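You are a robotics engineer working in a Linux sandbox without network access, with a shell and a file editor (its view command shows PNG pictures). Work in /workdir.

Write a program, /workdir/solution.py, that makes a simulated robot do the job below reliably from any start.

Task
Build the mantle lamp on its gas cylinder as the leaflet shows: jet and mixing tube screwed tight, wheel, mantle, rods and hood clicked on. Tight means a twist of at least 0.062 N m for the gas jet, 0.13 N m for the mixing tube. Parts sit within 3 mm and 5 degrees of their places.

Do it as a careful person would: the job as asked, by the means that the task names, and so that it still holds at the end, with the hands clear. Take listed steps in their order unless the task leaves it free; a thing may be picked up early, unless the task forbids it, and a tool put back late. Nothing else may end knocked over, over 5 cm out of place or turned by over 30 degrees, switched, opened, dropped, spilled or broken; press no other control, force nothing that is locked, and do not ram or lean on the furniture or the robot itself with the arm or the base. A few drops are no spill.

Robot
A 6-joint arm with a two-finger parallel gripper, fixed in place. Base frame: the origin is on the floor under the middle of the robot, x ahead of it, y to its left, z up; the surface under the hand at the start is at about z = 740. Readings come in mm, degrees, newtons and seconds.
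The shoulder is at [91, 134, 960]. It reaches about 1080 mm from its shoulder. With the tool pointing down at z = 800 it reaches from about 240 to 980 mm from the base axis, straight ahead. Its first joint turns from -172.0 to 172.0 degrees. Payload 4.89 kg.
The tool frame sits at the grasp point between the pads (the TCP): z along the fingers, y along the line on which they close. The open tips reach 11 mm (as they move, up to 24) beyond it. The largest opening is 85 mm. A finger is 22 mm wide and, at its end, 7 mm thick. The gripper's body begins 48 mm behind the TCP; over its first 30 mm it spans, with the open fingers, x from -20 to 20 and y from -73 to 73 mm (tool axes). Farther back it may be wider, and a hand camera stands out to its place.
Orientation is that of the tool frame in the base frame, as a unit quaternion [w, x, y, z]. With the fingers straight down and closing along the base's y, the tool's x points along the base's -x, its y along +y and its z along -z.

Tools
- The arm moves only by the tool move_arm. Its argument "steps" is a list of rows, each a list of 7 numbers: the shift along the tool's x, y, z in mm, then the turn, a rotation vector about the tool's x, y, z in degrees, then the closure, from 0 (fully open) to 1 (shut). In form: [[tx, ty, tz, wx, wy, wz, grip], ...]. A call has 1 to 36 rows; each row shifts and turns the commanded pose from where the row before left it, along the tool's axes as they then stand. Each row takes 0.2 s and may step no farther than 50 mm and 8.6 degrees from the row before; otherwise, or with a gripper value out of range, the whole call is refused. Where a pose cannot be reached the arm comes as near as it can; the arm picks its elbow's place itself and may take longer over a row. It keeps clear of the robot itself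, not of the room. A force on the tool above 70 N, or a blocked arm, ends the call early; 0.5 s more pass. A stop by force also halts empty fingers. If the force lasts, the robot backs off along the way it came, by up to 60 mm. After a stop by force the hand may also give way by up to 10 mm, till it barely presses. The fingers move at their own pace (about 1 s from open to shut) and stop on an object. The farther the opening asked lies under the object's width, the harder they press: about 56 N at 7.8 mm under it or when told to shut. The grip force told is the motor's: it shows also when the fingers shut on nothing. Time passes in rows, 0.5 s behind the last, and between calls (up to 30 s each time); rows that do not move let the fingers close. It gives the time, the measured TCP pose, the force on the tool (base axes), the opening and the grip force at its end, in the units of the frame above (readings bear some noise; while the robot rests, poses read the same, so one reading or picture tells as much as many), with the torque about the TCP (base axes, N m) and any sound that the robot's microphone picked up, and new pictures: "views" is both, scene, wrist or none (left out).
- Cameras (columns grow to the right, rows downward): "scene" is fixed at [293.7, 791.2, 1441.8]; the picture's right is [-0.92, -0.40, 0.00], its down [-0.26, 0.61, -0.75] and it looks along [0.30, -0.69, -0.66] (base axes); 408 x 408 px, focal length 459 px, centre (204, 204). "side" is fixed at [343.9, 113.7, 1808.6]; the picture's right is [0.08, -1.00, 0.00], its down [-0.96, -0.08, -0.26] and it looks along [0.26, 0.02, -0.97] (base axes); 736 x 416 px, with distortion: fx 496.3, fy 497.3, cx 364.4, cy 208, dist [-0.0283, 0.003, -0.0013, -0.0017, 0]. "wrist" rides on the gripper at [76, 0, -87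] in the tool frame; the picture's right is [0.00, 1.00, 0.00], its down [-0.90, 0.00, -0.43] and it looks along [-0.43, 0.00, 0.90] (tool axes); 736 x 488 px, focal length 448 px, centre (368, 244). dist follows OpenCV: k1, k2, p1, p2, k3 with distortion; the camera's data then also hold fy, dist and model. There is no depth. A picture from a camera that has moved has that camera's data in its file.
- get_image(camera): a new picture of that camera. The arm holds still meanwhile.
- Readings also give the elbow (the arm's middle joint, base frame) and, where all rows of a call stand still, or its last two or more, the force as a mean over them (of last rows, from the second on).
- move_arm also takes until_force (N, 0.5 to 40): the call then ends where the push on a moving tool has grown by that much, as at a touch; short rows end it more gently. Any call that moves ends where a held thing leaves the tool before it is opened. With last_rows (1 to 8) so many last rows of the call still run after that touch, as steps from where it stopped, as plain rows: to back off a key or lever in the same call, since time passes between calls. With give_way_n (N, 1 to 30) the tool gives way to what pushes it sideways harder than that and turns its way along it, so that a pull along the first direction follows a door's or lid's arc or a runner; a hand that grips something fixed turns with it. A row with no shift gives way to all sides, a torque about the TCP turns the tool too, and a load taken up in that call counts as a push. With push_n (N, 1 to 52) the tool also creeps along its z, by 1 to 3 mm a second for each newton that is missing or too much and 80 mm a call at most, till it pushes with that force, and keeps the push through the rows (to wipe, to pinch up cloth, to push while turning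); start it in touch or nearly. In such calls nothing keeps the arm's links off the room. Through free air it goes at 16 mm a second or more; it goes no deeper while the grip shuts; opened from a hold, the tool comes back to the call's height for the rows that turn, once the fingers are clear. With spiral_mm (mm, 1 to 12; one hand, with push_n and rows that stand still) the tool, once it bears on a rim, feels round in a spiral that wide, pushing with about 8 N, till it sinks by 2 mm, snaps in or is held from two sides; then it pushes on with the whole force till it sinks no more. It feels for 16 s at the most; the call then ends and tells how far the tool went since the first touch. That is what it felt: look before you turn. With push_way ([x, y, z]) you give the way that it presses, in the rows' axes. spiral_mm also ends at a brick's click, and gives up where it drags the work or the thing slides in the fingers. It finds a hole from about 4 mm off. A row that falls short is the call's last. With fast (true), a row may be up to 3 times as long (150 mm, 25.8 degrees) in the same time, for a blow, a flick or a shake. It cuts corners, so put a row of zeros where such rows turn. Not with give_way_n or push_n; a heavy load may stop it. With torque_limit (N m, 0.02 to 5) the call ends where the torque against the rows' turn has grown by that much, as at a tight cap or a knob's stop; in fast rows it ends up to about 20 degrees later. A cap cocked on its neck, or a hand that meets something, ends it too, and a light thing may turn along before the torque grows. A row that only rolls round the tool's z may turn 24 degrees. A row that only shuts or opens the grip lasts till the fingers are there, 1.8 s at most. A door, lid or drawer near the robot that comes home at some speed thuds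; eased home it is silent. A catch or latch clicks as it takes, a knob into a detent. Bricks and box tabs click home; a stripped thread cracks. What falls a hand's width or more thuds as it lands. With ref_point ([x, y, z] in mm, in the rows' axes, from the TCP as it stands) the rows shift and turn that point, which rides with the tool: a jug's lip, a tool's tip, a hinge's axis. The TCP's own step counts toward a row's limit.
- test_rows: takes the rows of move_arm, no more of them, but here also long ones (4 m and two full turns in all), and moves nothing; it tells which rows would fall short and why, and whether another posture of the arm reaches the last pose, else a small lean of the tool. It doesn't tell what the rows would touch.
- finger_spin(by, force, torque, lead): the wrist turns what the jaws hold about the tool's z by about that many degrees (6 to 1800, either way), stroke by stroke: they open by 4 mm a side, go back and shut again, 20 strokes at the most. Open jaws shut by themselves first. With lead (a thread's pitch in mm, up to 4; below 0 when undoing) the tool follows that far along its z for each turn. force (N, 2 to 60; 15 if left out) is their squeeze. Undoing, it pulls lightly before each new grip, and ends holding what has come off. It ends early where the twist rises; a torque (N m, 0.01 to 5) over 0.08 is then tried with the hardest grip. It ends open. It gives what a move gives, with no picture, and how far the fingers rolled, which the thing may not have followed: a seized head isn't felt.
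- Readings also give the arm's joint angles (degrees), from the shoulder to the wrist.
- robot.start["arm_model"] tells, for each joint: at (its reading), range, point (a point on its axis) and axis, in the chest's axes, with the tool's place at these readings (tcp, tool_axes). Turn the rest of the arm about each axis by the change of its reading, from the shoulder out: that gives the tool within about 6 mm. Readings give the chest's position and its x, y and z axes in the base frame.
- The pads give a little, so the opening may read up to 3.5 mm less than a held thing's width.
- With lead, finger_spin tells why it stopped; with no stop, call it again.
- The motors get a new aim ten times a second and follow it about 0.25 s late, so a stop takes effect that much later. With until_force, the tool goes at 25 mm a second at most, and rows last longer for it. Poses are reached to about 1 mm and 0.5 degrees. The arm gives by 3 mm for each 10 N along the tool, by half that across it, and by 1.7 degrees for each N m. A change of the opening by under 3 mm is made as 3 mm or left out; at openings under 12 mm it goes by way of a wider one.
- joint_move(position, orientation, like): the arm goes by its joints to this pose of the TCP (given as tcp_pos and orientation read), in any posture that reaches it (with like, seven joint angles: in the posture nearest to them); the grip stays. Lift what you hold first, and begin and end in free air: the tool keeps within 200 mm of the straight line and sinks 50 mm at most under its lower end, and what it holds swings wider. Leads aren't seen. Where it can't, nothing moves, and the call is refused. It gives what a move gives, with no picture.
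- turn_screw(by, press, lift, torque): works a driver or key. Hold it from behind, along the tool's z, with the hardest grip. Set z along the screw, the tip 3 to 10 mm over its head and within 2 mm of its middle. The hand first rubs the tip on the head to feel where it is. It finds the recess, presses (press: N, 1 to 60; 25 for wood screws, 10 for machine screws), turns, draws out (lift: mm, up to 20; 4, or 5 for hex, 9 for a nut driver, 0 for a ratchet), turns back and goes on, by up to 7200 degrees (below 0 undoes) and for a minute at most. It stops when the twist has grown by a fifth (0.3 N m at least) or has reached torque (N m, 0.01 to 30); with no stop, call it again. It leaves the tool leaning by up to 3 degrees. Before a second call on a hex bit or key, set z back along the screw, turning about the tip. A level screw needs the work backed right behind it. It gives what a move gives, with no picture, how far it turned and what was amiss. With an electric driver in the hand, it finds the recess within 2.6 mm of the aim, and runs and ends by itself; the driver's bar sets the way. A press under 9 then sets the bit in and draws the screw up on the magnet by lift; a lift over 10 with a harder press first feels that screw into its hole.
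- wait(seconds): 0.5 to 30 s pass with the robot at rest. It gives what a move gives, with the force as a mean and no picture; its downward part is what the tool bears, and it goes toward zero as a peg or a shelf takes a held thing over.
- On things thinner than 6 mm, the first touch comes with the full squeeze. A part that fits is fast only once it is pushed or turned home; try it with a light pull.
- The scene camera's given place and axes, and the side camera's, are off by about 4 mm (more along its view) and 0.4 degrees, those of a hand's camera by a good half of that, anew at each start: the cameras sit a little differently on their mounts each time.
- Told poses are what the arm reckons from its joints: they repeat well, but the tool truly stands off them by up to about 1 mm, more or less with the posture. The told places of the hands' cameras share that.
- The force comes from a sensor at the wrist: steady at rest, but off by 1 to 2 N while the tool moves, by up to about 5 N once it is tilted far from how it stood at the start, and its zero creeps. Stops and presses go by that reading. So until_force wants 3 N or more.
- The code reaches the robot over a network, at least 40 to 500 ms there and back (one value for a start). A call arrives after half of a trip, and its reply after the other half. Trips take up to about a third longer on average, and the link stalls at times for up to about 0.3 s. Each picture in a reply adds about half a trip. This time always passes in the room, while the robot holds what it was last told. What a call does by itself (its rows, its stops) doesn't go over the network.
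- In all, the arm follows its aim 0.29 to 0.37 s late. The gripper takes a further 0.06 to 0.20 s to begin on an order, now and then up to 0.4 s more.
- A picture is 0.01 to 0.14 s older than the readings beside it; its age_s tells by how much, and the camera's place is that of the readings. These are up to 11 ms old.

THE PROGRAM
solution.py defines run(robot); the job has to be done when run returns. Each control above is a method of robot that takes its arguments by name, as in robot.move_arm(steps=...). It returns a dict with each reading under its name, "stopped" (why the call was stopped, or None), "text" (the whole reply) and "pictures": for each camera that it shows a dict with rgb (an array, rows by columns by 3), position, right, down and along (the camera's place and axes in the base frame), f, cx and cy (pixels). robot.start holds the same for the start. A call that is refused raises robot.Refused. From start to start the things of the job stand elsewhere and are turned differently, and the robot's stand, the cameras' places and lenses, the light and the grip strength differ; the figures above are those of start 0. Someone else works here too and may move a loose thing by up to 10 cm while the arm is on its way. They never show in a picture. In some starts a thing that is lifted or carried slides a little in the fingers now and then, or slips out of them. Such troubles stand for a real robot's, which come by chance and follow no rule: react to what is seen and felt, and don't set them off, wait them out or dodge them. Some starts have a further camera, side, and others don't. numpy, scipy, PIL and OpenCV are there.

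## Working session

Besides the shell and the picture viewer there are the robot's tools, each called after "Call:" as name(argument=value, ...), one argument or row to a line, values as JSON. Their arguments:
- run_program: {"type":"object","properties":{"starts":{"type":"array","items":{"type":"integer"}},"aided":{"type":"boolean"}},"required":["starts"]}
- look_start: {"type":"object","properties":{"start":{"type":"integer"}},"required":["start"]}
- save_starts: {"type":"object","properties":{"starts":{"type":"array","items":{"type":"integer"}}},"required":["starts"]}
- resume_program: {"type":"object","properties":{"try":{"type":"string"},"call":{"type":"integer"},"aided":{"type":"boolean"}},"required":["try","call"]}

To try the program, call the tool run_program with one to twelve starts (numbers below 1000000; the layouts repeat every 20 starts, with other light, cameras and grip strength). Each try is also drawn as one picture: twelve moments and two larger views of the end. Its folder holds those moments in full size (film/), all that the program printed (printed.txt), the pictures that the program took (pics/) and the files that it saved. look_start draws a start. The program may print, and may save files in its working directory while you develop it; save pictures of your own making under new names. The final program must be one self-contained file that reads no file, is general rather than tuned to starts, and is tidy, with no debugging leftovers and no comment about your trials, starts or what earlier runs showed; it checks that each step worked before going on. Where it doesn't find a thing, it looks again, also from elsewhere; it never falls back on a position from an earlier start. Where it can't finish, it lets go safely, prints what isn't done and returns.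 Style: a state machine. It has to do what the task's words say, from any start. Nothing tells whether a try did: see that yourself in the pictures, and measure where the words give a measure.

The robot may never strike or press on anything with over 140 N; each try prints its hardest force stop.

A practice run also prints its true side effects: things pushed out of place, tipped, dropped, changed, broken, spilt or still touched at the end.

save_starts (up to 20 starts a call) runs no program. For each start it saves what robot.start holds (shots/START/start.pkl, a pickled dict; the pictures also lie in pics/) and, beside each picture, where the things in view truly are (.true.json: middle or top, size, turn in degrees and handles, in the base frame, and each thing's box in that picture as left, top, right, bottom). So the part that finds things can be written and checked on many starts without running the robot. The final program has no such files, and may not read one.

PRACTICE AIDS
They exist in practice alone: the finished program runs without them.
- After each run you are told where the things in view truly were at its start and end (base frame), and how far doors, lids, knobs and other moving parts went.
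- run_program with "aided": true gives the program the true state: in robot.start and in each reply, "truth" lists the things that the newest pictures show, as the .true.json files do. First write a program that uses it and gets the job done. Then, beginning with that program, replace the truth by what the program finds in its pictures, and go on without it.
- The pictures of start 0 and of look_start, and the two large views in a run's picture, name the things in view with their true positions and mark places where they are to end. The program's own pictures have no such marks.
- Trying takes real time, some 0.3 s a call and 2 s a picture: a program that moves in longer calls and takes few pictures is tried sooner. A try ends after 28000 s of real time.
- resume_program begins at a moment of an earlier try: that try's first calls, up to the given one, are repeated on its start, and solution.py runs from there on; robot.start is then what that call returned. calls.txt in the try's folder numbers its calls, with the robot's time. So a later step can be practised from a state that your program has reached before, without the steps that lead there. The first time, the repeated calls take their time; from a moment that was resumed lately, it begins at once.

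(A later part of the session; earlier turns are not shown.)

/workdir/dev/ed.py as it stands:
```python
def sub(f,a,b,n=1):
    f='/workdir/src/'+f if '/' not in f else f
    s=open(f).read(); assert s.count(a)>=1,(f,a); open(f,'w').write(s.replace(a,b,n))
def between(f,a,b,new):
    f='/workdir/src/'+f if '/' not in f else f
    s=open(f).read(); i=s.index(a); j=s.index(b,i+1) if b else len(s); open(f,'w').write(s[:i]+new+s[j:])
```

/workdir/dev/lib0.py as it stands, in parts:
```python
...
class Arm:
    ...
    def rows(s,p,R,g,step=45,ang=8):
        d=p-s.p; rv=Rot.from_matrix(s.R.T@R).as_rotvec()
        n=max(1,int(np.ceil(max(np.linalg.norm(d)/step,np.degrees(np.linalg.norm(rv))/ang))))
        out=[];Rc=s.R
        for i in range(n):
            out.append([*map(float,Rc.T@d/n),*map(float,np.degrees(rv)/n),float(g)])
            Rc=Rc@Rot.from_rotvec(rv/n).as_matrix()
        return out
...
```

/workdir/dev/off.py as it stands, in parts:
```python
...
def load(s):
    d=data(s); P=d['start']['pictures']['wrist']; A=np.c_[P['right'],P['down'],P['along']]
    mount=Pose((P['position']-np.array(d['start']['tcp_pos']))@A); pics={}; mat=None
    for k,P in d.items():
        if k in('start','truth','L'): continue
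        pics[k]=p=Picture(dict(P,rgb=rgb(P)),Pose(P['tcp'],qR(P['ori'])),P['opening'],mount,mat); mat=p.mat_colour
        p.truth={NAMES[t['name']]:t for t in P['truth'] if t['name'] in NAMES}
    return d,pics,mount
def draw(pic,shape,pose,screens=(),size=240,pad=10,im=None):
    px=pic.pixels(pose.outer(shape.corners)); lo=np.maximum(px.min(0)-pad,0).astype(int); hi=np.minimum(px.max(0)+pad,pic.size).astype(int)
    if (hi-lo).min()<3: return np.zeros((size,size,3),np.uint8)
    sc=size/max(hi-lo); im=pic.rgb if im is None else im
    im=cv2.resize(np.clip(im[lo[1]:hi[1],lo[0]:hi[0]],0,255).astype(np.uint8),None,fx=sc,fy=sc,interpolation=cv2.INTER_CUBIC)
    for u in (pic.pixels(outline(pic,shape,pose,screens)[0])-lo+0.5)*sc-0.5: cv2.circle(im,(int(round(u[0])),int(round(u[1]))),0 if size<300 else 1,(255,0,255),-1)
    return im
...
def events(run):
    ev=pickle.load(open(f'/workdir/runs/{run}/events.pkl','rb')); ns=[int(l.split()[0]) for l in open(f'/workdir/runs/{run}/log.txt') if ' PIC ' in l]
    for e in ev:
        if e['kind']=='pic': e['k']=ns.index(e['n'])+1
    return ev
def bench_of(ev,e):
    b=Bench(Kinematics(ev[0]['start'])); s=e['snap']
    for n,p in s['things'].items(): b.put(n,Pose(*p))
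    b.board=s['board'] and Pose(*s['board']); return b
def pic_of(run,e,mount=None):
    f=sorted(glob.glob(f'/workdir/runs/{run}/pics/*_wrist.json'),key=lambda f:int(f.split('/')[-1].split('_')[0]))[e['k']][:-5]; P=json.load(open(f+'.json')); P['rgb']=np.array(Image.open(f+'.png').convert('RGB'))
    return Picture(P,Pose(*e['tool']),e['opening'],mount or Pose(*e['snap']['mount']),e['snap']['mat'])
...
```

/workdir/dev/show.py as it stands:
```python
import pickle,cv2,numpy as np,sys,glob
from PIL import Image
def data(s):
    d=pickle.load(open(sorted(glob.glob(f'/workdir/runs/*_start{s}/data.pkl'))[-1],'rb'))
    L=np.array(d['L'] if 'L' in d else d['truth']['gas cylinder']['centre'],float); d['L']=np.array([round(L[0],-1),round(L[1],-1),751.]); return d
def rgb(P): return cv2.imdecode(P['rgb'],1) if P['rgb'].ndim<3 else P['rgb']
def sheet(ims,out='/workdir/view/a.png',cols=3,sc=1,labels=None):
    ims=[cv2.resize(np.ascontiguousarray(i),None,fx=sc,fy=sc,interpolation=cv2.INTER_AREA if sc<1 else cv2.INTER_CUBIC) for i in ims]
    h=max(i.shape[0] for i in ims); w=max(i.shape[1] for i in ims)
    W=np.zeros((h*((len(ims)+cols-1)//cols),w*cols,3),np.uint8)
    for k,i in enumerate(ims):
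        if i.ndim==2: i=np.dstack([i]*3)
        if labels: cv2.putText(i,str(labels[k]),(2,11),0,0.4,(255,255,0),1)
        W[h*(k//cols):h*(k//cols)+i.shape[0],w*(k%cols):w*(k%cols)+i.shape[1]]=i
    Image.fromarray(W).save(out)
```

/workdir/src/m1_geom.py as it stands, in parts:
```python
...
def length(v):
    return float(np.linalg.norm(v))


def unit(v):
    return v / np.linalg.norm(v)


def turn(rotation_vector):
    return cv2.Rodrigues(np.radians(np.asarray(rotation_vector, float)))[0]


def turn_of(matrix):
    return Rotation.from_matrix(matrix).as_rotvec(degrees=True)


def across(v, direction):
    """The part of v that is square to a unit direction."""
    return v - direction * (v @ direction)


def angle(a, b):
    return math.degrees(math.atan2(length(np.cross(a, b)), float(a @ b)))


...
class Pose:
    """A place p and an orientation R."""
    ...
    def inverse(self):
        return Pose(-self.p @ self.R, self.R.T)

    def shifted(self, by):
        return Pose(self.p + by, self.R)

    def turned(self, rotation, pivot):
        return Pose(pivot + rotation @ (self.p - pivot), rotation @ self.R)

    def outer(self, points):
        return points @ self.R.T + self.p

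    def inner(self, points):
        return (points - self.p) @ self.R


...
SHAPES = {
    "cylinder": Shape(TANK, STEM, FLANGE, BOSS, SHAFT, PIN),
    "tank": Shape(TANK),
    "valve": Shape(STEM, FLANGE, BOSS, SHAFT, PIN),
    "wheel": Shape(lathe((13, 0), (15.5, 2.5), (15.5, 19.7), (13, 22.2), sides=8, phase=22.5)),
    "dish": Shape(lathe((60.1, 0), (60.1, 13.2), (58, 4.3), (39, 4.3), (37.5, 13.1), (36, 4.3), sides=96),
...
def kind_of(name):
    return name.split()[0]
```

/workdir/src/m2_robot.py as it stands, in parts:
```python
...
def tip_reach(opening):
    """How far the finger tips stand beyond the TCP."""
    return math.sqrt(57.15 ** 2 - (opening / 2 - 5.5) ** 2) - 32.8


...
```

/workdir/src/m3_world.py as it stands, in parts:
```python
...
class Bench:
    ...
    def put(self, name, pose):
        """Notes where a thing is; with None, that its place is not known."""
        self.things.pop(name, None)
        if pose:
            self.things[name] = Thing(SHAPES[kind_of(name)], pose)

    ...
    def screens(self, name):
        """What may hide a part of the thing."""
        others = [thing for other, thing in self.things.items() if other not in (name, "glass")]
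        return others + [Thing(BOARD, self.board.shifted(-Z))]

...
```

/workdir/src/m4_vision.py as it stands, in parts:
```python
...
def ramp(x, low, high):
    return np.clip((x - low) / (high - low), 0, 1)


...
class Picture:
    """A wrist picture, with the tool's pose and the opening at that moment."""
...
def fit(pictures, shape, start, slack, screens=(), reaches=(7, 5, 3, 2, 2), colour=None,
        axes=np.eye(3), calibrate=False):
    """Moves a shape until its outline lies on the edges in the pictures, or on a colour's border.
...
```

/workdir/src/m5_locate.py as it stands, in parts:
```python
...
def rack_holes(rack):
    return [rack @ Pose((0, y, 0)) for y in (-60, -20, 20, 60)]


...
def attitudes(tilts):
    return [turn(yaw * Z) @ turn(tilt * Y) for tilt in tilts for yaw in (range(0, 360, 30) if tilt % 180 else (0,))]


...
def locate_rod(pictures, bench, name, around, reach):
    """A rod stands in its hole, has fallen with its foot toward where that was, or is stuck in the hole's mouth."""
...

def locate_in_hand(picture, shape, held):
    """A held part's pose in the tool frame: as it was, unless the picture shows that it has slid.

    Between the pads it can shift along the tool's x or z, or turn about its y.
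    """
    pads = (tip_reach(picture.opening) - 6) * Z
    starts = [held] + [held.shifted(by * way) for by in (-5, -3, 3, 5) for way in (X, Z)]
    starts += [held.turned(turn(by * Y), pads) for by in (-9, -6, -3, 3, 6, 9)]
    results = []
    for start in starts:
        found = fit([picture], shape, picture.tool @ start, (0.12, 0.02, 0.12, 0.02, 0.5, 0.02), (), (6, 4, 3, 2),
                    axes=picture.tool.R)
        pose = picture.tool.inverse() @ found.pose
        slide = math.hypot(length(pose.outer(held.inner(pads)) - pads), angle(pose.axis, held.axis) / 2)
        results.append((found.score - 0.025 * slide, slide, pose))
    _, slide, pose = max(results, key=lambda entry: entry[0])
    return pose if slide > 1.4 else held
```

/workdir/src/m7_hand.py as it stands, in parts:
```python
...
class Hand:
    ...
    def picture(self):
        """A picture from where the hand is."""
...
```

```bash
cd /workdir/dev && cat > s1.py <<'E'
from off import *
import sys
from multiprocessing import Pool
def cand(picture,shape,held):
    pads = (tip_reach(picture.opening) - 6) * Z
    starts = [held] + [held.shifted(by * way) for by in (-5, -3, 3, 5) for way in (X, Z)]
    starts += [held.turned(turn(by * Y), pads) for by in (-9, -6, -3, 3, 6, 9)]
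    out=[]
    for start in starts:
        found = fit([picture], shape, picture.tool @ start, (0.12, 0.02, 0.12, 0.02, 0.5, 0.02), (), (6, 4, 3, 2), axes=picture.tool.R)
        pose = picture.tool.inverse() @ found.pose
        slide = math.hypot(length(pose.outer(held.inner(pads)) - pads), angle(pose.axis, held.axis) / 2)
        out.append((found.score,slide,pose.outer(held.inner(pads)) - pads,turn_of(pose.R@held.R.T)[1]))
    return out
def one(run):
    try: ev=events(run)
    except Exception as x: return []
    res=[]; last=None
    for e in ev:
        if e['kind']=='state': last=e
        if e['kind']=='pic' and e['by']=='has_load_slid' and last is not None and e['truth']:
            first_look=last.get('seen') is None; last['seen']=1
            if not first_look: continue
            k=kind_of(e['step']); held=Pose(*e['snap']['load']); sh=SHAPES[k]; tool=Pose(*e['tool']); m=(tool@held).outer(sh.middle)
            mine=[t for t in e['truth'] if t['name']==k]
            if not mine: continue
            t=min(mine,key=lambda t:length(np.array(t['centre'])-m))
            try: p=pic_of(run,e)
            except Exception: continue
            res.append(dict(run=run,n=e['n'],kind=k,off=(np.array(t['centre'])-m)@tool.R,tilt=t['tilt'],btilt=angle((tool@held).axis,Z),c=cand(p,sh,held)))
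    return res
if __name__=='__main__':
    runs=[r.split('/')[-2] for r in sorted(glob.glob('/workdir/runs/*/events.pkl')) if int(r.split('/')[-2][:3])>=18]
    with Pool(2) as P: R=sum(P.map(one,runs,1),[])
    pickle.dump(R,open('s1.pkl','wb')); print(len(R))
E
time OMP_NUM_THREADS=1 OPENBLAS_NUM_THREADS=1 python s1.py; python - <<'E'
import pickle,numpy as np
np.set_printoptions(suppress=True,precision=1)
R=pickle.load(open('/workdir/dev/s1.pkl','rb'))
from collections import Counter
print(Counter(r['kind'] for r in R))
for r in sorted(R,key=lambda r:r['kind']):
    b=max(r['c'],key=lambda c:c[0]-0.025*c[1]); dt=r['tilt']-r['btilt']
    true=np.linalg.norm(r['off'])>2.6 or (abs(dt)>3.2 and r['kind']!='wheel')
    if b[1]>1.4 or true: print(r['run'],r['n'],r['kind'],'TRUE' if true else '    ',r['off'],round(dt,1),'| s0 %.2f best %.2f'%(r['c'][0][0],b[0]),b[2],round(b[3],1))
E
```

```text
525
Counter({'rod': 149, 'wheel': 51, 'dish': 45, 'ring': 45, 'jet': 43, 'tube': 41, 'mantle': 41, 'sleeve': 40, 'glass': 35, 'hood': 35})
026_start30 311 glass TRUE [-1.6  0.6  2.7] -0.0 | s0 0.30 best 0.62 [-1.1  0.1  3.5] 0.6
027_start31 383 hood      [-0.1  0.   2.4] -0.4 | s0 0.28 best 0.85 [ 0.1 -0.   3.2] -0.0
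024_start18 78 jet      [0.3 0.2 1.4] -0.2 | s0 0.79 best 0.87 [-0.1 -0.  -0.1] 2.9
024_start3 79 jet      [-1.2 -0.3 -0. ] 0.9 | s0 0.80 best 0.84 [0.1 0.  0.1] -3.0
025_start0 91 jet      [-0.4 -1.4  0.6] 0.7 | s0 0.67 best 0.71 [-0.  0.  0.] 3.0
025_start10 98 jet TRUE [1.1 0.7 0.8] 3.7 | s0 0.25 best 0.33 [ 0. -0.  0.] 3.0
025_start5 193 jet      [-1.   0.4 -0.3] 0.7 | s0 0.57 best 0.61 [-0.1 -0.  -0.1] 2.9
025_start9 144 jet      [-1.3  0.4 -1.7] 2.8 | s0 0.29 best 0.65 [-0.2  0.  -0.1] -2.9
026_start22 97 jet      [ 1.1 -0.   0. ] 0.9 | s0 0.63 best 0.68 [ 0.1 -0.   0.1] -2.9
026_start27 77 jet      [ 0.8 -0.1 -0.2] -0.2 | s0 0.50 best 0.70 [-0.  0. -0.] 2.9
026_start38 79 jet      [ 0.5 -0.5  1.5] -0.4 | s0 0.64 best 0.79 [-0. -0. -0.] 3.0
027_start21 172 jet TRUE [ 0.4 -0.4 -4.9] 177.8 | s0 0.33 best 0.33 [0.1 0.  0. ] -0.1
027_start34 103 jet      [-0.6  0.1  1.1] 2.6 | s0 0.47 best 0.55 [-0.  0. -0.] 2.9
027_start39 101 jet      [ 0.1 -0.1 -0.3] 0.6 | s0 0.62 best 0.67 [-0. -0.  0.] -2.9
028_start21 178 jet      [-0.5 -0.2 -0. ] 0.7 | s0 0.10 best 0.30 [ 5.2 -0.   0.1] -0.2
024_start18 167 mantle      [-1.5 -0.3 -1. ] 0.8 | s0 0.41 best 0.67 [ 0.1 -0.  -2.8] 0.3
024_start4 204 mantle      [1.9 0.8 0. ] -0.3 | s0 0.72 best 0.95 [-0.3  0.  -0.4] 3.4
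026_start20 186 mantle      [-0.2 -0.2  0.9] -0.2 | s0 0.43 best 0.83 [-0.4  0.  -0.4] 3.2
027_start36 277 mantle TRUE [-0.6  0.8 -6.8] 64.9 | s0 0.37 best 0.37 [-0.3  0.  -0.1] 0.4
027_start36 307 mantle      [0.5 0.1 2. ] 2.9 | s0 0.64 best 0.76 [ 0.4 -0.   0.2] -3.2
025_start9 108 ring TRUE [-0.6  0.  -2.7] -0.2 | s0 0.73 best 0.73 [-0.6  0.  -0.5] -0.2
027_start34 72 ring      [-0.1 -0.7 -2.3] -0.0 | s0 0.50 best 0.59 [ 0.1  0.  -2.8] 0.4
024_start19 189 rod TRUE [-0.2 -0.4  2.9] -0.1 | s0 0.49 best 0.70 [-0.5  0.   2.9] 1.0
024_start19 207 rod      [ 0.  -1.   1.8] 0.5 | s0 0.67 best 0.82 [ 2.   0.  -0.1] 2.2
024_start3 213 rod      [0.5 0.2 0.6] 0.7 | s0 0.26 best 0.86 [-0.2  0.   2.9] 0.2
025_start15 344 rod      [0.1 0.1 0.4] 0.7 | s0 0.63 best 0.77 [-0.9 -0.   2.9] 1.8
025_start5 516 rod TRUE [ 0.2  0.3 -0.1] 178.8 | s0 0.86 best 0.86 [-0.2 -0.  -0.2] 0.2
025_start8 267 rod      [0.  1.  1.1] -0.0 | s0 0.68 best 0.77 [-0.8  0.   2.9] 1.7
025_start9 311 rod      [-1.   0.7  0.8] -0.3 | s0 0.58 best 0.79 [-0.7  0.   2.9] 1.5
026_start24 284 rod      [0.2 0.3 0.5] -0.2 | s0 0.77 best 0.85 [-0.9 -0.   2.9] 1.6
026_start28 191 rod      [0.4 0.8 0.6] -0.2 | s0 0.80 best 0.91 [ 1.9 -0.  -0.1] 2.3
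027_start34 222 rod TRUE [-1.  -0.2  4.5] -0.4 | s0 0.29 best 0.65 [-0.5  0.   4.9] 0.8
027_start34 287 rod TRUE [-1.3 -0.7  2.1] -0.4 | s0 0.67 best 0.73 [-0.8  0.   2.9] 1.6
027_start36 344 rod      [-0.4  0.7  2. ] -0.1 | s0 0.75 best 0.86 [-0.8  0.   2.9] 1.7
033_start103 222 rod      [0.  0.2 0.3] 0.7 | s0 0.64 best 0.73 [-0.9 -0.   2.9] 1.9
026_start38 156 sleeve      [0.1 0.4 0.2] 0.9 | s0 0.58 best 0.82 [0.1 0.  0. ] -3.3
027_start42 242 sleeve TRUE [0.2 0.2 0.4] 179.8 | s0 0.80 best 0.84 [ 0.3 -0.   0.3] -2.5
024_start17 132 tube TRUE [2.1 0.5 0.6] 4.0 | s0 0.43 best 0.52 [2.8 0.  0. ] -0.1
024_start18 119 tube      [-0.1 -0.1  0.9] 1.7 | s0 0.81 best 0.86 [0.2 0.  0.1] -3.3
024_start3 106 tube TRUE [-0.7  0.   3.3] -0.1 | s0 0.22 best 0.92 [0.2 0.  3.3] -1.4
024_start4 141 tube      [0.7 1.1 0.2] 0.7 | s0 0.79 best 0.89 [-0.  0. -0.] -3.0
025_start0 118 tube      [-0.8 -1.2 -0.1] 0.7 | s0 0.88 best 0.94 [-0. -0. -0.] -2.9
025_start2 184 tube TRUE [0.3 0.1 0.7] 3.7 | s0 0.60 best 0.75 [0.7 0.  0.3] -3.9
026_start20 137 tube      [0.3 0.2 0.4] 0.8 | s0 0.79 best 0.86 [ 0.3 -0.   0.1] -3.3
026_start25 135 tube TRUE [ 2.3 -0.1 -1.3] 2.9 | s0 0.55 best 0.72 [ 0.9 -0.   0.4] -4.2
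026_start30 149 tube      [ 0.8 -0.7  0.6] 1.7 | s0 0.72 best 0.77 [ 0.8 -0.   0.3] -3.9
026_start37 138 tube      [ 0.1  0.5 -0.2] 0.8 | s0 0.77 best 0.82 [ 0.5 -0.   0.2] -3.4
026_start38 122 tube      [0.3 0.1 2. ] 1.9 | s0 0.69 best 0.84 [ 0.5 -0.   0.3] -3.8
024_start1 22 wheel      [-0.3  0.5 -1.5] 5.1 | s0 0.55 best 0.62 [ 0.7 -0.  -2.5] 0.1
024_start19 23 wheel      [ 1.2 -0.8 -2.1] 4.2 | s0 0.54 best 0.88 [ 0.6  0.  -2.5] 0.1
025_start9 56 wheel      [-0.1 -0.2 -0.8] -0.3 | s0 0.90 best 0.95 [ 0.  0. -0.] 2.9
027_start21 57 wheel      [-0.7  0.4 -1.2] 0.2 | s0 0.60 best 0.84 [-0.3  0.  -0.3] 3.1
027_start33 25 wheel      [ 0.2 -0.3  0.6] 0.2 | s0 0.87 best 0.92 [0.1 0.  0.1] 3.2
033_start103 22 wheel      [ 0.2 -0.3  0.2] 0.1 | s0 0.83 best 0.88 [0.1 0.  0.1] 3.2
real	0m39.864s
user	1m15.275s
sys	0m0.761s
```

```bash
cd /workdir/dev && cat > s2.py <<'E'
from off import *
from s1 import cand
run='033_start103'; ev=events(run)
e=[e for e in ev if e['kind']=='pic' and e['by']=='has_load_slid' and e['step']=='rod 0'][0]
cam=Pose(*e['snap']['camera']); mount=Pose(*e['snap']['mount']); held=Pose(*e['snap']['load']); sh=SHAPES['rod']
def old(n,opening):
    f=f'/workdir/runs/032_start103/pics/{n:03d}_wrist'; P=json.load(open(f+'.json')); P['rgb']=np.array(Image.open(f+'.png').convert('RGB'))
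    tool=Pose(P['position'],np.c_[P['right'],P['down'],P['along']])@cam.inverse()
    return Picture(P,tool,opening,mount,e['snap']['mat'])
if __name__=='__main__':
    ims=[]
    for p in (pic_of(run,e),old(231,6.8),old(232,6.8)):
        print(p.tool.p,p.tool.axis)
        for c in sorted(cand(p,sh,held),key=lambda c:-c[0]+0.025*c[1])[:5]: print('  ',round(c[0],2),round(c[1],1),c[2],round(c[3],1))
        ims.append(draw(p,sh,p.tool@held,size=700,pad=40))
    sheet(ims,cols=3)
E
python s2.py; grep -n '"rod"\|"rack"\|SOCKETS' ../src/m1_geom.py; sed -n '/^SHAPES/,/^}/p' ../src/m1_geom.py
```

```text
[777.6 305.4 986.5] [-0.  0. -1.]
   0.78 0.4 [0.29 0.   0.1 ] -0.4
   0.77 2.3 [-0.79  0.   -0.15] -4.3
   0.68 3.3 [-1.14  0.    2.87] 2.4
   0.61 1.2 [-0.25  0.   -0.02] -2.4
   0.56 1.0 [ 0.8  -0.    0.08] 1.3
[775.39 305.72 986.76] [ 0. -0. -1.]
   0.79 1.0 [0.71 0.   0.06] 1.4
   0.77 0.2 [0.17 0.   0.05] -0.3
   0.77 2.2 [-0.92  0.   -0.19] -4.0
   0.65 1.1 [-0.38  0.   -0.06] -2.2
   0.69 3.3 [0.86 0.   3.1 ] -1.8
[777.13 306.69 985.86] [-0.07 -0.02 -1.  ]
   0.77 0.2 [ 0.16 -0.    0.06] -0.2
   0.77 2.2 [-0.92 -0.   -0.17] -4.0
   0.71 1.0 [ 0.72 -0.    0.04] 1.3
   0.67 1.1 [-0.4  -0.   -0.06] -2.1
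   0.66 3.4 [ 0.87 -0.01  3.12] -1.8
178:SOCKETS = [51 * heading(45 + 90 * k) for k in range(4)]
194:                  + [circle(5.8, 14, 24, at=socket) for socket in SOCKETS]
203:    "rod": Shape(lathe((2.3, 0.6), (3.45, 2.2), (3.45, 94.5), (2.45, 96.3), sides=20), marks=[circle(2.45, 96.3, 20)]),
210:    "rack": Shape(cuboid((-15, 15), (-78, 78), (0, 26))),
SHAPES = {
    "cylinder": Shape(TANK, STEM, FLANGE, BOSS, SHAFT, PIN),
    "tank": Shape(TANK),
    "valve": Shape(STEM, FLANGE, BOSS, SHAFT, PIN),
    "wheel": Shape(lathe((13, 0), (15.5, 2.5), (15.5, 19.7), (13, 22.2), sides=8, phase=22.5)),
    "dish": Shape(lathe((60.1, 0), (60.1, 13.2), (58, 4.3), (39, 4.3), (37.5, 13.1), (36, 4.3), sides=96),
                  marks=[circle(14.5, 7.2, 4, 45)]
                  + [circle(5.8, 14, 24, at=socket) for socket in SOCKETS]
                  + [circle(2.7, 4.3, 20, at=27 * heading(22.5 + 45 * k)) for k in range(8)]),
    "ring": Shape(lathe((15.9, 0), (15.9, 9.8)), marks=[circle(6.3, 9.8, 32)]),
    "jet": Shape(lathe((1.9, 0), (2.8, 0.9), (2.8, 7.8), sides=20),
                 lathe((5.85, 7.8), (5.85, 16.7), (3.4, 19.5), sides=6), marks=[circle(3.4, 19.5, 6)]),
    "tube": Shape(lathe((12.85, 0), (12.85, 13.2)), lathe((8.95, 12), (8.95, 42.5), (7.9, 43.8)),
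                  marks=[circle(6.2, 43.8, 32)]),
    "sleeve": Shape(lathe((12.3, 0), (12.3, 12.6)), marks=[circle(10, 12.6)]),
    "mantle": Shape(lathe((12.45, 0), (12.45, 13.2)), lathe(*BULB, sides=32)),
    "rod": Shape(lathe((2.3, 0.6), (3.45, 2.2), (3.45, 94.5), (2.45, 96.3), sides=20), marks=[circle(2.45, 96.3, 20)]),
    "glass": Shape(lathe((42, 0), (42, 96), sides=72), marks=[circle(42, 96, 72), circle(39, 96, 72)]),
    "hood": Shape(lathe((62.2, 9.5), (40, 18.5), (12, 24), sides=96),
                  lathe((9.8, 23), (9.8, 38.5), (8.4, 40), sides=32),
                  lathe((38, 0), (38, 10))),
    "board": Shape(cuboid((-170, 170), (-380, 380), (-11, 0), 400)),
    "mat": Shape(cuboid((-167.4, 167.4), (-377.4, 377.4), (-0.2, 0), 400)),
    "rack": Shape(cuboid((-15, 15), (-78, 78), (0, 26))),
    "block": Shape(cuboid((-15, 15), (-15, 15), (0, 8))),
    "leaflet": Shape(cuboid((0, 2), (-210, 210), (0, 300), 15, Pose(R=turn(28 * Y)))),
}
```

View /workdir/view/a.png

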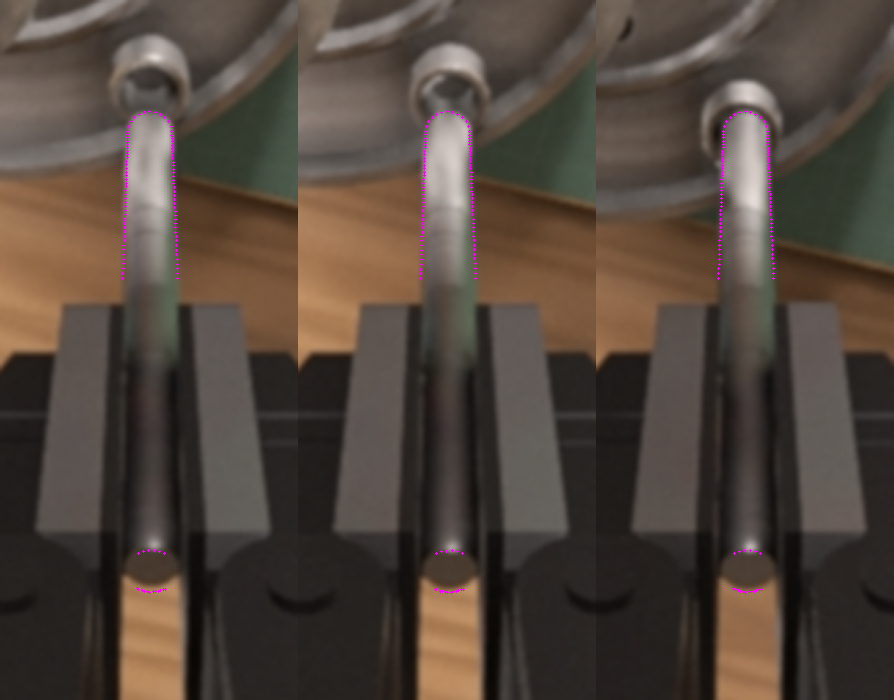

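```bash
cd /workdir/dev && cat > s3.py <<'E'
from off import *
import sys
from multiprocessing import Pool
SLACKS={'a':(0.12,0.02,0.12,0.02,0.5,0.02),'b':(0.12,0.12,0.12,0.02,0.5,0.02),'c':(0.25,0.25,0.25,0.2,0.5,0.02)}
def cands(picture,shape,held,slack):
    pads = (tip_reach(picture.opening) - 6) * Z
    down = unit(across(-picture.tool.R[2], Y)); side=np.cross(Y,down)
    starts = [held] + [held.shifted(by * down) for by in (-3,-1.2,1.2,3,4.5,6.5,9)] + [held.shifted(by * side) for by in (-5,-3,-1,1,3,5)]
    starts += [held.turned(turn(by * Y), pads) for by in (-9, -6, -3, 3, 6, 9)]
    out=[]
    for start in starts:
        found = fit([picture], shape, picture.tool @ start, slack, (), (6, 4, 3, 2), axes=picture.tool.R)
        pose = picture.tool.inverse() @ found.pose
        out.append((found.score,pose.p,pose.R))
    return out
def one(run):
    try: ev=events(run)
    except Exception as x: return []
    res=[]; last=None; rng=np.random.default_rng(sum(map(ord,run)))
    for e in ev:
        if e['kind']=='state': last=e
        if e['kind']=='pic' and e['by']=='has_load_slid' and last is not None and e['truth']:
            first_look=last.get('seen') is None; last['seen']=1
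            if not first_look: continue
            k=kind_of(e['step']); held=Pose(*e['snap']['load']); sh=SHAPES[k]; tool=Pose(*e['tool']); m=(tool@held).outer(sh.middle)
            mine=[t for t in e['truth'] if t['name']==k]
            if not mine: continue
            t=min(mine,key=lambda t:length(np.array(t['centre'])-m))
            try: p=pic_of(run,e)
            except Exception: continue
            pads = (tip_reach(p.opening) - 6) * Z; down = unit(across(-tool.R[2], Y))
            H={'none':held,'down':held.shifted(-rng.uniform(2.5,8)*down),'turn':held.turned(turn(rng.choice([-1,1])*rng.uniform(4,9)*Y),pads)}
            res.append(dict(run=run,n=e['n'],kind=k,off=(np.array(t['centre'])-m)@tool.R,tilt=t['tilt'],btilt=angle((tool@held).axis,Z),pads=pads,down=down,
                H={h:(v.p,v.R) for h,v in H.items()},c={(h,s):cands(p,sh,H[h],SLACKS[s]) for h in H for s in SLACKS}))
    return res
if __name__=='__main__':
    runs=[r.split('/')[-2] for r in sorted(glob.glob('/workdir/runs/*/events.pkl')) if int(r.split('/')[-2][:3])>=18]
    with Pool(2) as P: R=sum(P.map(one,runs,1),[])
    pickle.dump(R,open('s3.pkl','wb')); print(len(R))
E
time OMP_NUM_THREADS=1 OPENBLAS_NUM_THREADS=1 python s3.py
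```

```text
525
real	5m46.862s
user	11m12.954s
sys	0m0.591s
```

```bash
cd /workdir/dev && cat > s4.py <<'E'
from off import *
from collections import Counter
R=pickle.load(open('s3.pkl','rb'))
N=[r for r in R if np.linalg.norm(r['off'])<=1.6 and (abs(r['tilt']-r['btilt'])<=1.5 or r['kind']=='wheel' and abs(r['tilt']-r['btilt'])<3)]
print(len(N))
for r in R:
    r['f']={}
    for (h,s),c in r['c'].items():
        held=Pose(*r['H'][h]); true=Pose(*r['H']['none']); rows=[]
        for sc,p,Rm in c:
            pose=Pose(p,Rm); d=pose.outer(held.inner(r['pads']))-r['pads']; foot=pose.p-held.p; er=true.inner(pose.p)
            rows.append((sc,d@r['down'],length(across(d,r['down'])),angle(pose.axis,held.axis),length(across(foot,r['down'])),length(er[:2]),abs(er[2]),angle(pose.axis,true.axis)))
        er=true.inner(held.p); r['f'][h,s]=(np.array(rows),(length(er[:2]),abs(er[2]),angle(held.axis,true.axis)))
def old(F):
    slide=np.sqrt(F[:,1]**2+F[:,2]**2+(F[:,3]/2)**2); i=np.argmax(F[:,0]-0.025*slide); return i if slide[i]>1.4 else None
def make(a,b,c,m,up=2):
    def f(F):
        cost=a*np.where(F[:,1]>0,F[:,1],-up*F[:,1])+b*F[:,4]+c*F[:,3]
        slide=np.sqrt(F[:,1]**2+F[:,2]**2+(F[:,3]/2)**2)
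        i=np.argmax(F[:,0]-cost-m*(slide>1.6)); return i if slide[i]>1.6 else None
    return f
def ev(f,s,verbose=False):
    out=[]
    for h in ('none','down','turn'):
        bad=Counter(); ch=0; vb=0
        for r in N:
            F,e0=r['f'][h,s]; i=f(F); e=e0 if i is None else F[i,5:]
            ch+=i is not None
            if e[0]>2 or e[1]>2.5 or e[2]>5: bad[r['kind']]+=1
            if e[0]>3.8 or e[1]>4.2: vb+=1
        out.append(f'{h}: chg {ch} bad {sum(bad.values())} vbad {vb}'+(str(dict(bad)) if verbose else ''))
    return ('\n    ' if verbose else ' | ').join(out)
for s in 'abc':
    print(s,'old',ev(old,s))
    for p in [(0.01,0.03,0.01,0.05),(0.005,0.03,0.01,0.1),(0.005,0.02,0.005,0.1),(0.005,0.04,0.01,0.05),(0.01,0.02,0.01,0.08),(0.003,0.015,0.003,0.12)]: print(s,p,ev(make(*p),s))
print(ev(old,'a',True)); print(ev(make(0.005,0.02,0.005,0.1),'b',True));print(ev(make(0.005,0.02,0.005,0.1),'c',True))
E
python s4.py
```

```text
455
a old none: chg 17 bad 2 vbad 1 | down: chg 445 bad 28 vbad 22 | turn: chg 423 bad 59 vbad 27
a (0.01, 0.03, 0.01, 0.05) none: chg 2 bad 2 vbad 1 | down: chg 444 bad 18 vbad 11 | turn: chg 295 bad 200 vbad 132
a (0.005, 0.03, 0.01, 0.1) none: chg 2 bad 2 vbad 1 | down: chg 436 bad 25 vbad 16 | turn: chg 248 bad 228 vbad 144
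a (0.005, 0.02, 0.005, 0.1) none: chg 2 bad 2 vbad 1 | down: chg 434 bad 28 vbad 19 | turn: chg 288 bad 167 vbad 94
a (0.005, 0.04, 0.01, 0.05) none: chg 2 bad 2 vbad 1 | down: chg 447 bad 14 vbad 6 | turn: chg 281 bad 224 vbad 154
a (0.01, 0.02, 0.01, 0.08) none: chg 2 bad 2 vbad 1 | down: chg 434 bad 29 vbad 20 | turn: chg 289 bad 176 vbad 104
a (0.003, 0.015, 0.003, 0.12) none: chg 2 bad 2 vbad 1 | down: chg 433 bad 29 vbad 19 | turn: chg 284 bad 157 vbad 80
b old none: chg 15 bad 2 vbad 1 | down: chg 440 bad 28 vbad 22 | turn: chg 424 bad 43 vbad 13
b (0.01, 0.03, 0.01, 0.05) none: chg 2 bad 2 vbad 1 | down: chg 441 bad 19 vbad 13 | turn: chg 277 bad 205 vbad 138
b (0.005, 0.03, 0.01, 0.1) none: chg 2 bad 2 vbad 1 | down: chg 435 bad 24 vbad 17 | turn: chg 212 bad 240 vbad 147
b (0.005, 0.02, 0.005, 0.1) none: chg 2 bad 2 vbad 1 | down: chg 433 bad 27 vbad 18 | turn: chg 263 bad 178 vbad 99
b (0.005, 0.04, 0.01, 0.05) none: chg 2 bad 2 vbad 1 | down: chg 445 bad 14 vbad 8 | turn: chg 266 bad 222 vbad 151
b (0.01, 0.02, 0.01, 0.08) none: chg 2 bad 2 vbad 1 | down: chg 433 bad 27 vbad 19 | turn: chg 266 bad 189 vbad 105
b (0.003, 0.015, 0.003, 0.12) none: chg 2 bad 2 vbad 1 | down: chg 428 bad 30 vbad 20 | turn: chg 273 bad 156 vbad 77
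c old none: chg 14 bad 3 vbad 1 | down: chg 434 bad 36 vbad 29 | turn: chg 419 bad 33 vbad 3
c (0.01, 0.03, 0.01, 0.05) none: chg 4 bad 2 vbad 1 | down: chg 442 bad 16 vbad 12 | turn: chg 270 bad 195 vbad 133
c (0.005, 0.03, 0.01, 0.1) none: chg 3 bad 1 vbad 1 | down: chg 429 bad 26 vbad 18 | turn: chg 187 bad 242 vbad 140
c (0.005, 0.02, 0.005, 0.1) none: chg 3 bad 1 vbad 1 | down: chg 425 bad 31 vbad 21 | turn: chg 248 bad 178 vbad 98
c (0.005, 0.04, 0.01, 0.05) none: chg 4 bad 2 vbad 1 | down: chg 449 bad 7 vbad 4 | turn: chg 263 bad 215 vbad 147
c (0.01, 0.02, 0.01, 0.08) none: chg 3 bad 1 vbad 1 | down: chg 426 bad 31 vbad 21 | turn: chg 245 bad 190 vbad 106
c (0.003, 0.015, 0.003, 0.12) none: chg 3 bad 1 vbad 1 | down: chg 422 bad 35 vbad 22 | turn: chg 255 bad 166 vbad 77
none: chg 17 bad 2 vbad 1{'rod': 1, 'jet': 1}
    down: chg 445 bad 28 vbad 22{'jet': 8, 'rod': 16, 'sleeve': 2, 'tube': 1, 'mantle': 1}
    turn: chg 423 bad 59 vbad 27{'wheel': 21, 'rod': 30, 'tube': 1, 'glass': 1, 'jet': 4, 'mantle': 2}
none: chg 2 bad 2 vbad 1{'rod': 1, 'jet': 1}
    down: chg 433 bad 27 vbad 18{'rod': 18, 'jet': 6, 'tube': 1, 'sleeve': 1, 'mantle': 1}
    turn: chg 263 bad 178 vbad 99{'sleeve': 14, 'rod': 97, 'wheel': 30, 'tube': 10, 'mantle': 3, 'jet': 18, 'ring': 3, 'glass': 2, 'hood': 1}
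none: chg 3 bad 1 vbad 1{'jet': 1}
    down: chg 425 bad 31 vbad 21{'rod': 20, 'jet': 9, 'tube': 1, 'mantle': 1}
    turn: chg 248 bad 178 vbad 98{'sleeve': 17, 'rod': 97, 'wheel': 31, 'tube': 5, 'mantle': 4, 'ring': 3, 'hood': 5, 'jet': 16}
```

```bash
cd /workdir/dev && cat > s5.py <<'E'
exec(open('s4.py').read().split("for s in 'abc':")[0])
def make(a,b,cap,m):
    def f(F):
        stray=F[:,4]+F[:,3]/3+2*np.maximum(-F[:,1],0)
        cost=a*np.abs(F[:,1])+cap*np.tanh(b*stray/cap)
        slide=np.sqrt(F[:,1]**2+F[:,2]**2+(F[:,3]/2)**2)
        i=np.argmax(F[:,0]-cost-m*(slide>1.6)); return i if slide[i]>1.6 else None
    return f
def make2(a,m):
    def f(F):
        stray=F[:,4]+F[:,3]/3+np.maximum(-F[:,1],0)
        cost=a*np.abs(F[:,1])+m*ramp(stray,0.5,3)
        slide=np.sqrt(F[:,1]**2+F[:,2]**2+(F[:,3]/2)**2)
        i=np.argmax(F[:,0]-cost-0.01*F[:,3]); return i if slide[i]>1.6 else None
    return f
for s in 'abc':
    for p in [(0.01,0.04,0.15,0.03),(0.01,0.04,0.2,0.03),(0.015,0.06,0.15,0.0),(0.015,0.06,0.2,0.0),(0.02,0.06,0.25,0.0)]: print(s,p,ev(make(*p),s))
    for p in [(0.015,0.1),(0.015,0.15),(0.02,0.15)]: print(s,'2',p,ev(make2(*p),s))
f=make2(0.015,0.15)
print(ev(f,'b',True))
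for r in R:
    F,e0=r['f']['none','b']; i=f(F)
    if i is not None or np.linalg.norm(r['off'])>2.3: print(r['run'],r['n'],r['kind'],r['off'],round(r['tilt']-r['btilt'],1),F[0,0].round(2),None if i is None else F[i])
E
python s5.py
```

```text
455
a (0.01, 0.04, 0.15, 0.03) none: chg 3 bad 2 vbad 1 | down: chg 446 bad 15 vbad 8 | turn: chg 360 bad 101 vbad 46
a (0.01, 0.04, 0.2, 0.03) none: chg 3 bad 2 vbad 1 | down: chg 446 bad 14 vbad 7 | turn: chg 354 bad 115 vbad 59
a (0.015, 0.06, 0.15, 0.0) none: chg 3 bad 2 vbad 1 | down: chg 447 bad 19 vbad 13 | turn: chg 380 bad 89 vbad 37
a (0.015, 0.06, 0.2, 0.0) none: chg 3 bad 2 vbad 1 | down: chg 447 bad 16 vbad 10 | turn: chg 367 bad 105 vbad 48
a (0.02, 0.06, 0.25, 0.0) none: chg 3 bad 2 vbad 1 | down: chg 444 bad 22 vbad 15 | turn: chg 355 bad 125 vbad 66
a 2 (0.015, 0.1) none: chg 3 bad 2 vbad 1 | down: chg 447 bad 19 vbad 13 | turn: chg 355 bad 117 vbad 51
a 2 (0.015, 0.15) none: chg 3 bad 2 vbad 1 | down: chg 447 bad 13 vbad 8 | turn: chg 339 bad 135 vbad 65
a 2 (0.02, 0.15) none: chg 3 bad 2 vbad 1 | down: chg 445 bad 18 vbad 14 | turn: chg 339 bad 133 vbad 62
b (0.01, 0.04, 0.15, 0.03) none: chg 3 bad 2 vbad 1 | down: chg 445 bad 15 vbad 9 | turn: chg 360 bad 85 vbad 33
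b (0.01, 0.04, 0.2, 0.03) none: chg 3 bad 2 vbad 1 | down: chg 445 bad 15 vbad 9 | turn: chg 345 bad 108 vbad 49
b (0.015, 0.06, 0.15, 0.0) none: chg 3 bad 2 vbad 1 | down: chg 446 bad 15 vbad 10 | turn: chg 383 bad 72 vbad 24
b (0.015, 0.06, 0.2, 0.0) none: chg 3 bad 2 vbad 1 | down: chg 446 bad 14 vbad 9 | turn: chg 368 bad 92 vbad 39
b (0.02, 0.06, 0.25, 0.0) none: chg 3 bad 2 vbad 1 | down: chg 442 bad 18 vbad 13 | turn: chg 347 bad 116 vbad 58
b 2 (0.015, 0.1) none: chg 4 bad 2 vbad 1 | down: chg 445 bad 16 vbad 11 | turn: chg 349 bad 105 vbad 34
b 2 (0.015, 0.15) none: chg 3 bad 2 vbad 1 | down: chg 446 bad 13 vbad 9 | turn: chg 327 bad 135 vbad 56
b 2 (0.02, 0.15) none: chg 3 bad 2 vbad 1 | down: chg 442 bad 18 vbad 13 | turn: chg 327 bad 134 vbad 56
c (0.01, 0.04, 0.15, 0.03) none: chg 4 bad 1 vbad 1 | down: chg 449 bad 9 vbad 7 | turn: chg 369 bad 74 vbad 20
c (0.01, 0.04, 0.2, 0.03) none: chg 4 bad 1 vbad 1 | down: chg 449 bad 9 vbad 7 | turn: chg 349 bad 95 vbad 38
c (0.015, 0.06, 0.15, 0.0) none: chg 4 bad 1 vbad 1 | down: chg 449 bad 10 vbad 8 | turn: chg 388 bad 61 vbad 13
c (0.015, 0.06, 0.2, 0.0) none: chg 4 bad 1 vbad 1 | down: chg 448 bad 9 vbad 7 | turn: chg 376 bad 77 vbad 26
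c (0.02, 0.06, 0.25, 0.0) none: chg 4 bad 1 vbad 1 | down: chg 443 bad 15 vbad 13 | turn: chg 358 bad 100 vbad 45
c 2 (0.015, 0.1) none: chg 4 bad 1 vbad 1 | down: chg 449 bad 9 vbad 7 | turn: chg 363 bad 89 vbad 20
c 2 (0.015, 0.15) none: chg 4 bad 1 vbad 1 | down: chg 449 bad 7 vbad 5 | turn: chg 341 bad 114 vbad 36
c 2 (0.02, 0.15) none: chg 4 bad 1 vbad 1 | down: chg 442 bad 16 vbad 14 | turn: chg 340 bad 113 vbad 36
none: chg 3 bad 2 vbad 1{'rod': 1, 'jet': 1}
    down: chg 446 bad 13 vbad 9{'rod': 9, 'tube': 1, 'sleeve': 1, 'jet': 1, 'mantle': 1}
    turn: chg 327 bad 135 vbad 56{'sleeve': 15, 'rod': 54, 'wheel': 30, 'tube': 8, 'mantle': 4, 'jet': 19, 'ring': 4, 'glass': 1}
024_start17 132 tube [2.1  0.5  0.55] 4.0 0.57 [0.72 2.61 0.04 0.38 0.15 0.14 2.65 0.38]
024_start18 167 mantle [-1.55 -0.3  -1.03] 0.8 0.68 [0.83 0.18 1.76 0.72 1.81 1.81 0.19 0.72]
024_start19 23 wheel [ 1.24 -0.78 -2.07] 4.2 0.55 None
024_start19 189 rod [-0.16 -0.39  2.9 ] -0.1 0.56 None
024_start3 106 tube [-0.75  0.04  3.31] -0.1 0.32 [0.91 3.31 0.22 1.37 0.06 0.06 3.29 1.37]
024_start3 213 rod [0.46 0.25 0.6 ] 0.7 0.49 [0.87 2.93 0.19 0.22 0.13 0.13 2.93 0.22]
025_start9 108 ring [-0.6   0.03 -2.71] -0.2 0.69 None
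026_start25 135 tube [ 2.28 -0.07 -1.33] 2.9 0.59 [0.71 1.69 0.13 1.38 0.53 0.53 1.62 1.38]
026_start30 311 glass [-1.6   0.6   2.74] -0.0 0.45 [0.76 3.04 1.12 0.47 0.6  0.6  3.03 0.47]
026_start38 156 sleeve [0.07 0.37 0.15] 0.9 0.6 [ 0.79 -0.05  0.09  3.31  0.38  0.38  0.07  3.31]
027_start21 172 jet [ 0.41 -0.4  -4.9 ] 177.8 0.35 None
027_start31 383 hood [-0.06  0.01  2.44] -0.4 0.26 [0.93 3.31 0.22 0.08 0.21 0.21 3.31 0.08]
027_start34 72 ring [-0.07 -0.7  -2.33] -0.0 0.49 [ 0.62 -1.54  0.49  0.16  0.51  0.51  1.54  0.16]
027_start34 222 rod [-1.04 -0.22  4.49] -0.4 0.44 [0.71 4.43 0.32 0.42 0.27 0.3  4.43 0.42]
027_start34 287 rod [-1.35 -0.7   2.13] -0.4 0.73 None
027_start36 277 mantle [-0.59  0.81 -6.79] 64.9 0.45 None
027_start36 307 mantle [0.47 0.06 1.96] 2.9 0.73 [ 0.83 -0.21  0.35  3.37  0.18  0.18  0.18  3.37]
028_start21 178 jet [-0.54 -0.25 -0.  ] 0.7 0.08 [0.29 6.54 0.05 0.06 0.04 0.04 6.53 0.06]
```

```bash
cd /workdir/dev && python - <<'E'
from ed import *
import re
f='/workdir/src/m5_locate.py'; s=open(f).read()
i=s.index('def locate_in_hand')
s=s[:i]+'''def locate_in_hand(picture, shape, held):
    """A held part's pose in the tool frame: as it was, unless the picture shows that it has slid.

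    Between the pads it sinks most readily; a shift aside or a turn has to show more clearly.
    """
    pads = (tip_reach(picture.opening) - 6) * Z
    down = unit(across(-picture.tool.R[2], Y))
    starts = [held.shifted(by * down) for by in (0, -3, -1.2, 1.2, 3, 4.5, 6.5, 9)]
    starts += [held.shifted(by * np.cross(Y, down)) for by in (-5, -3, -1, 1, 3, 5)]
    starts += [held.turned(turn(by * Y), pads) for by in (-9, -6, -3, 3, 6, 9)]
    results = []
    for start in starts:
        found = fit([picture], shape, picture.tool @ start, (0.25, 0.25, 0.25, 0.2, 0.5, 0.02), (), (6, 4, 3, 2),
                    axes=picture.tool.R)
        pose = picture.tool.inverse() @ found.pose
        shift, tilt = pose.outer(held.inner(pads)) - pads, angle(pose.axis, held.axis)
        stray = length(across(pose.p - held.p, down)) + tilt / 3 + 2 * max(0, -shift @ down)
        merit = found.score - 0.015 * abs(shift @ down) - 0.15 * math.tanh(0.4 * stray)
        results.append((merit, math.hypot(length(shift), tilt / 2), pose))
    merit, slide, pose = max(results, key=lambda entry: entry[0])
    return pose if slide > 1.6 and merit > 0.3 else held


'''
open(f,'w').write(s)
E
tail -c 300 src_bak4/m5_locate.py | cat -A | tail -4
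cat > s6.py <<'E'
from s2 import *
rng=np.random.default_rng(0); p=old(231,6.8); n=0
for k in range(40):
    h=held.shifted(rng.normal(size=3)*(0.5,0.15,0.5)); f=locate_in_hand(p,sh,h)
    if f is not h: print(h.p-held.p,f.p-h.p,angle(f.axis,h.axis))
b=bench_of(ev,e); b.put('rod 0',rack_holes(b.things['rack'].pose)[0]); hole=b.things['rod 0'].pose; ims=[]
for ns in [(249,250),(251,252),(253,254),(256,257),(258,259),(260,261)]:
    ps=[old(n,85) for n in ns]; screens=b.screens('rod 0')
    up=fit(ps, sh, hole, (3, 3, 0.3, 1, 1, 1e-3), screens, (5, 4, 3, 2, 2))
    st=max((fit(ps, sh, hole @ Pose(20 * Z, rotation), (2, 2, 6, 8, 8, 1e-3), screens, (10, 7, 5, 3, 2)) for rotation in attitudes((10, 22))), key=lambda found: found.score)
    r=locate_rod(ps,b,'rod 0',b.things['rod 0'].middle,125)
    print(ns,round(up.score,2),round(st.score,2),st.pose.outer(sh.middle),round(angle(st.pose.axis,Z),1),r and r.outer(sh.middle))
    ims+=[draw(p,sh,st.pose,screens,size=330,pad=30) for p in ps]
sheet(ims,cols=4)
E
python s6.py
```

```text
    _, slide, pose = max(results, key=lambda entry: entry[0])$
    return pose if slide > 1.4 else held$
$
$
[-1.16 -0.03 -0.62] [0.39 0.07 1.54] 0.09113390224339946
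(249, 250) 0.05 0.32 [610.78 453.4  800.25] 13.2 None
(251, 252) 0.31 0.71 [610.66 455.35 822.71] 9.8 [610.66 455.35 822.71]
(253, 254) 0.21 0.48 [612.97 456.76 819.79] 8.2 None
(256, 257) 0.0 0.0 [623.92 450.12 818.58] 10.0 None
(258, 259) 0.26 0.38 [608.43 468.73 817.8 ] 24.8 None
(260, 261) 0.25 0.65 [608.36 458.06 829.79] 9.9 [608.36 458.06 829.79]
```

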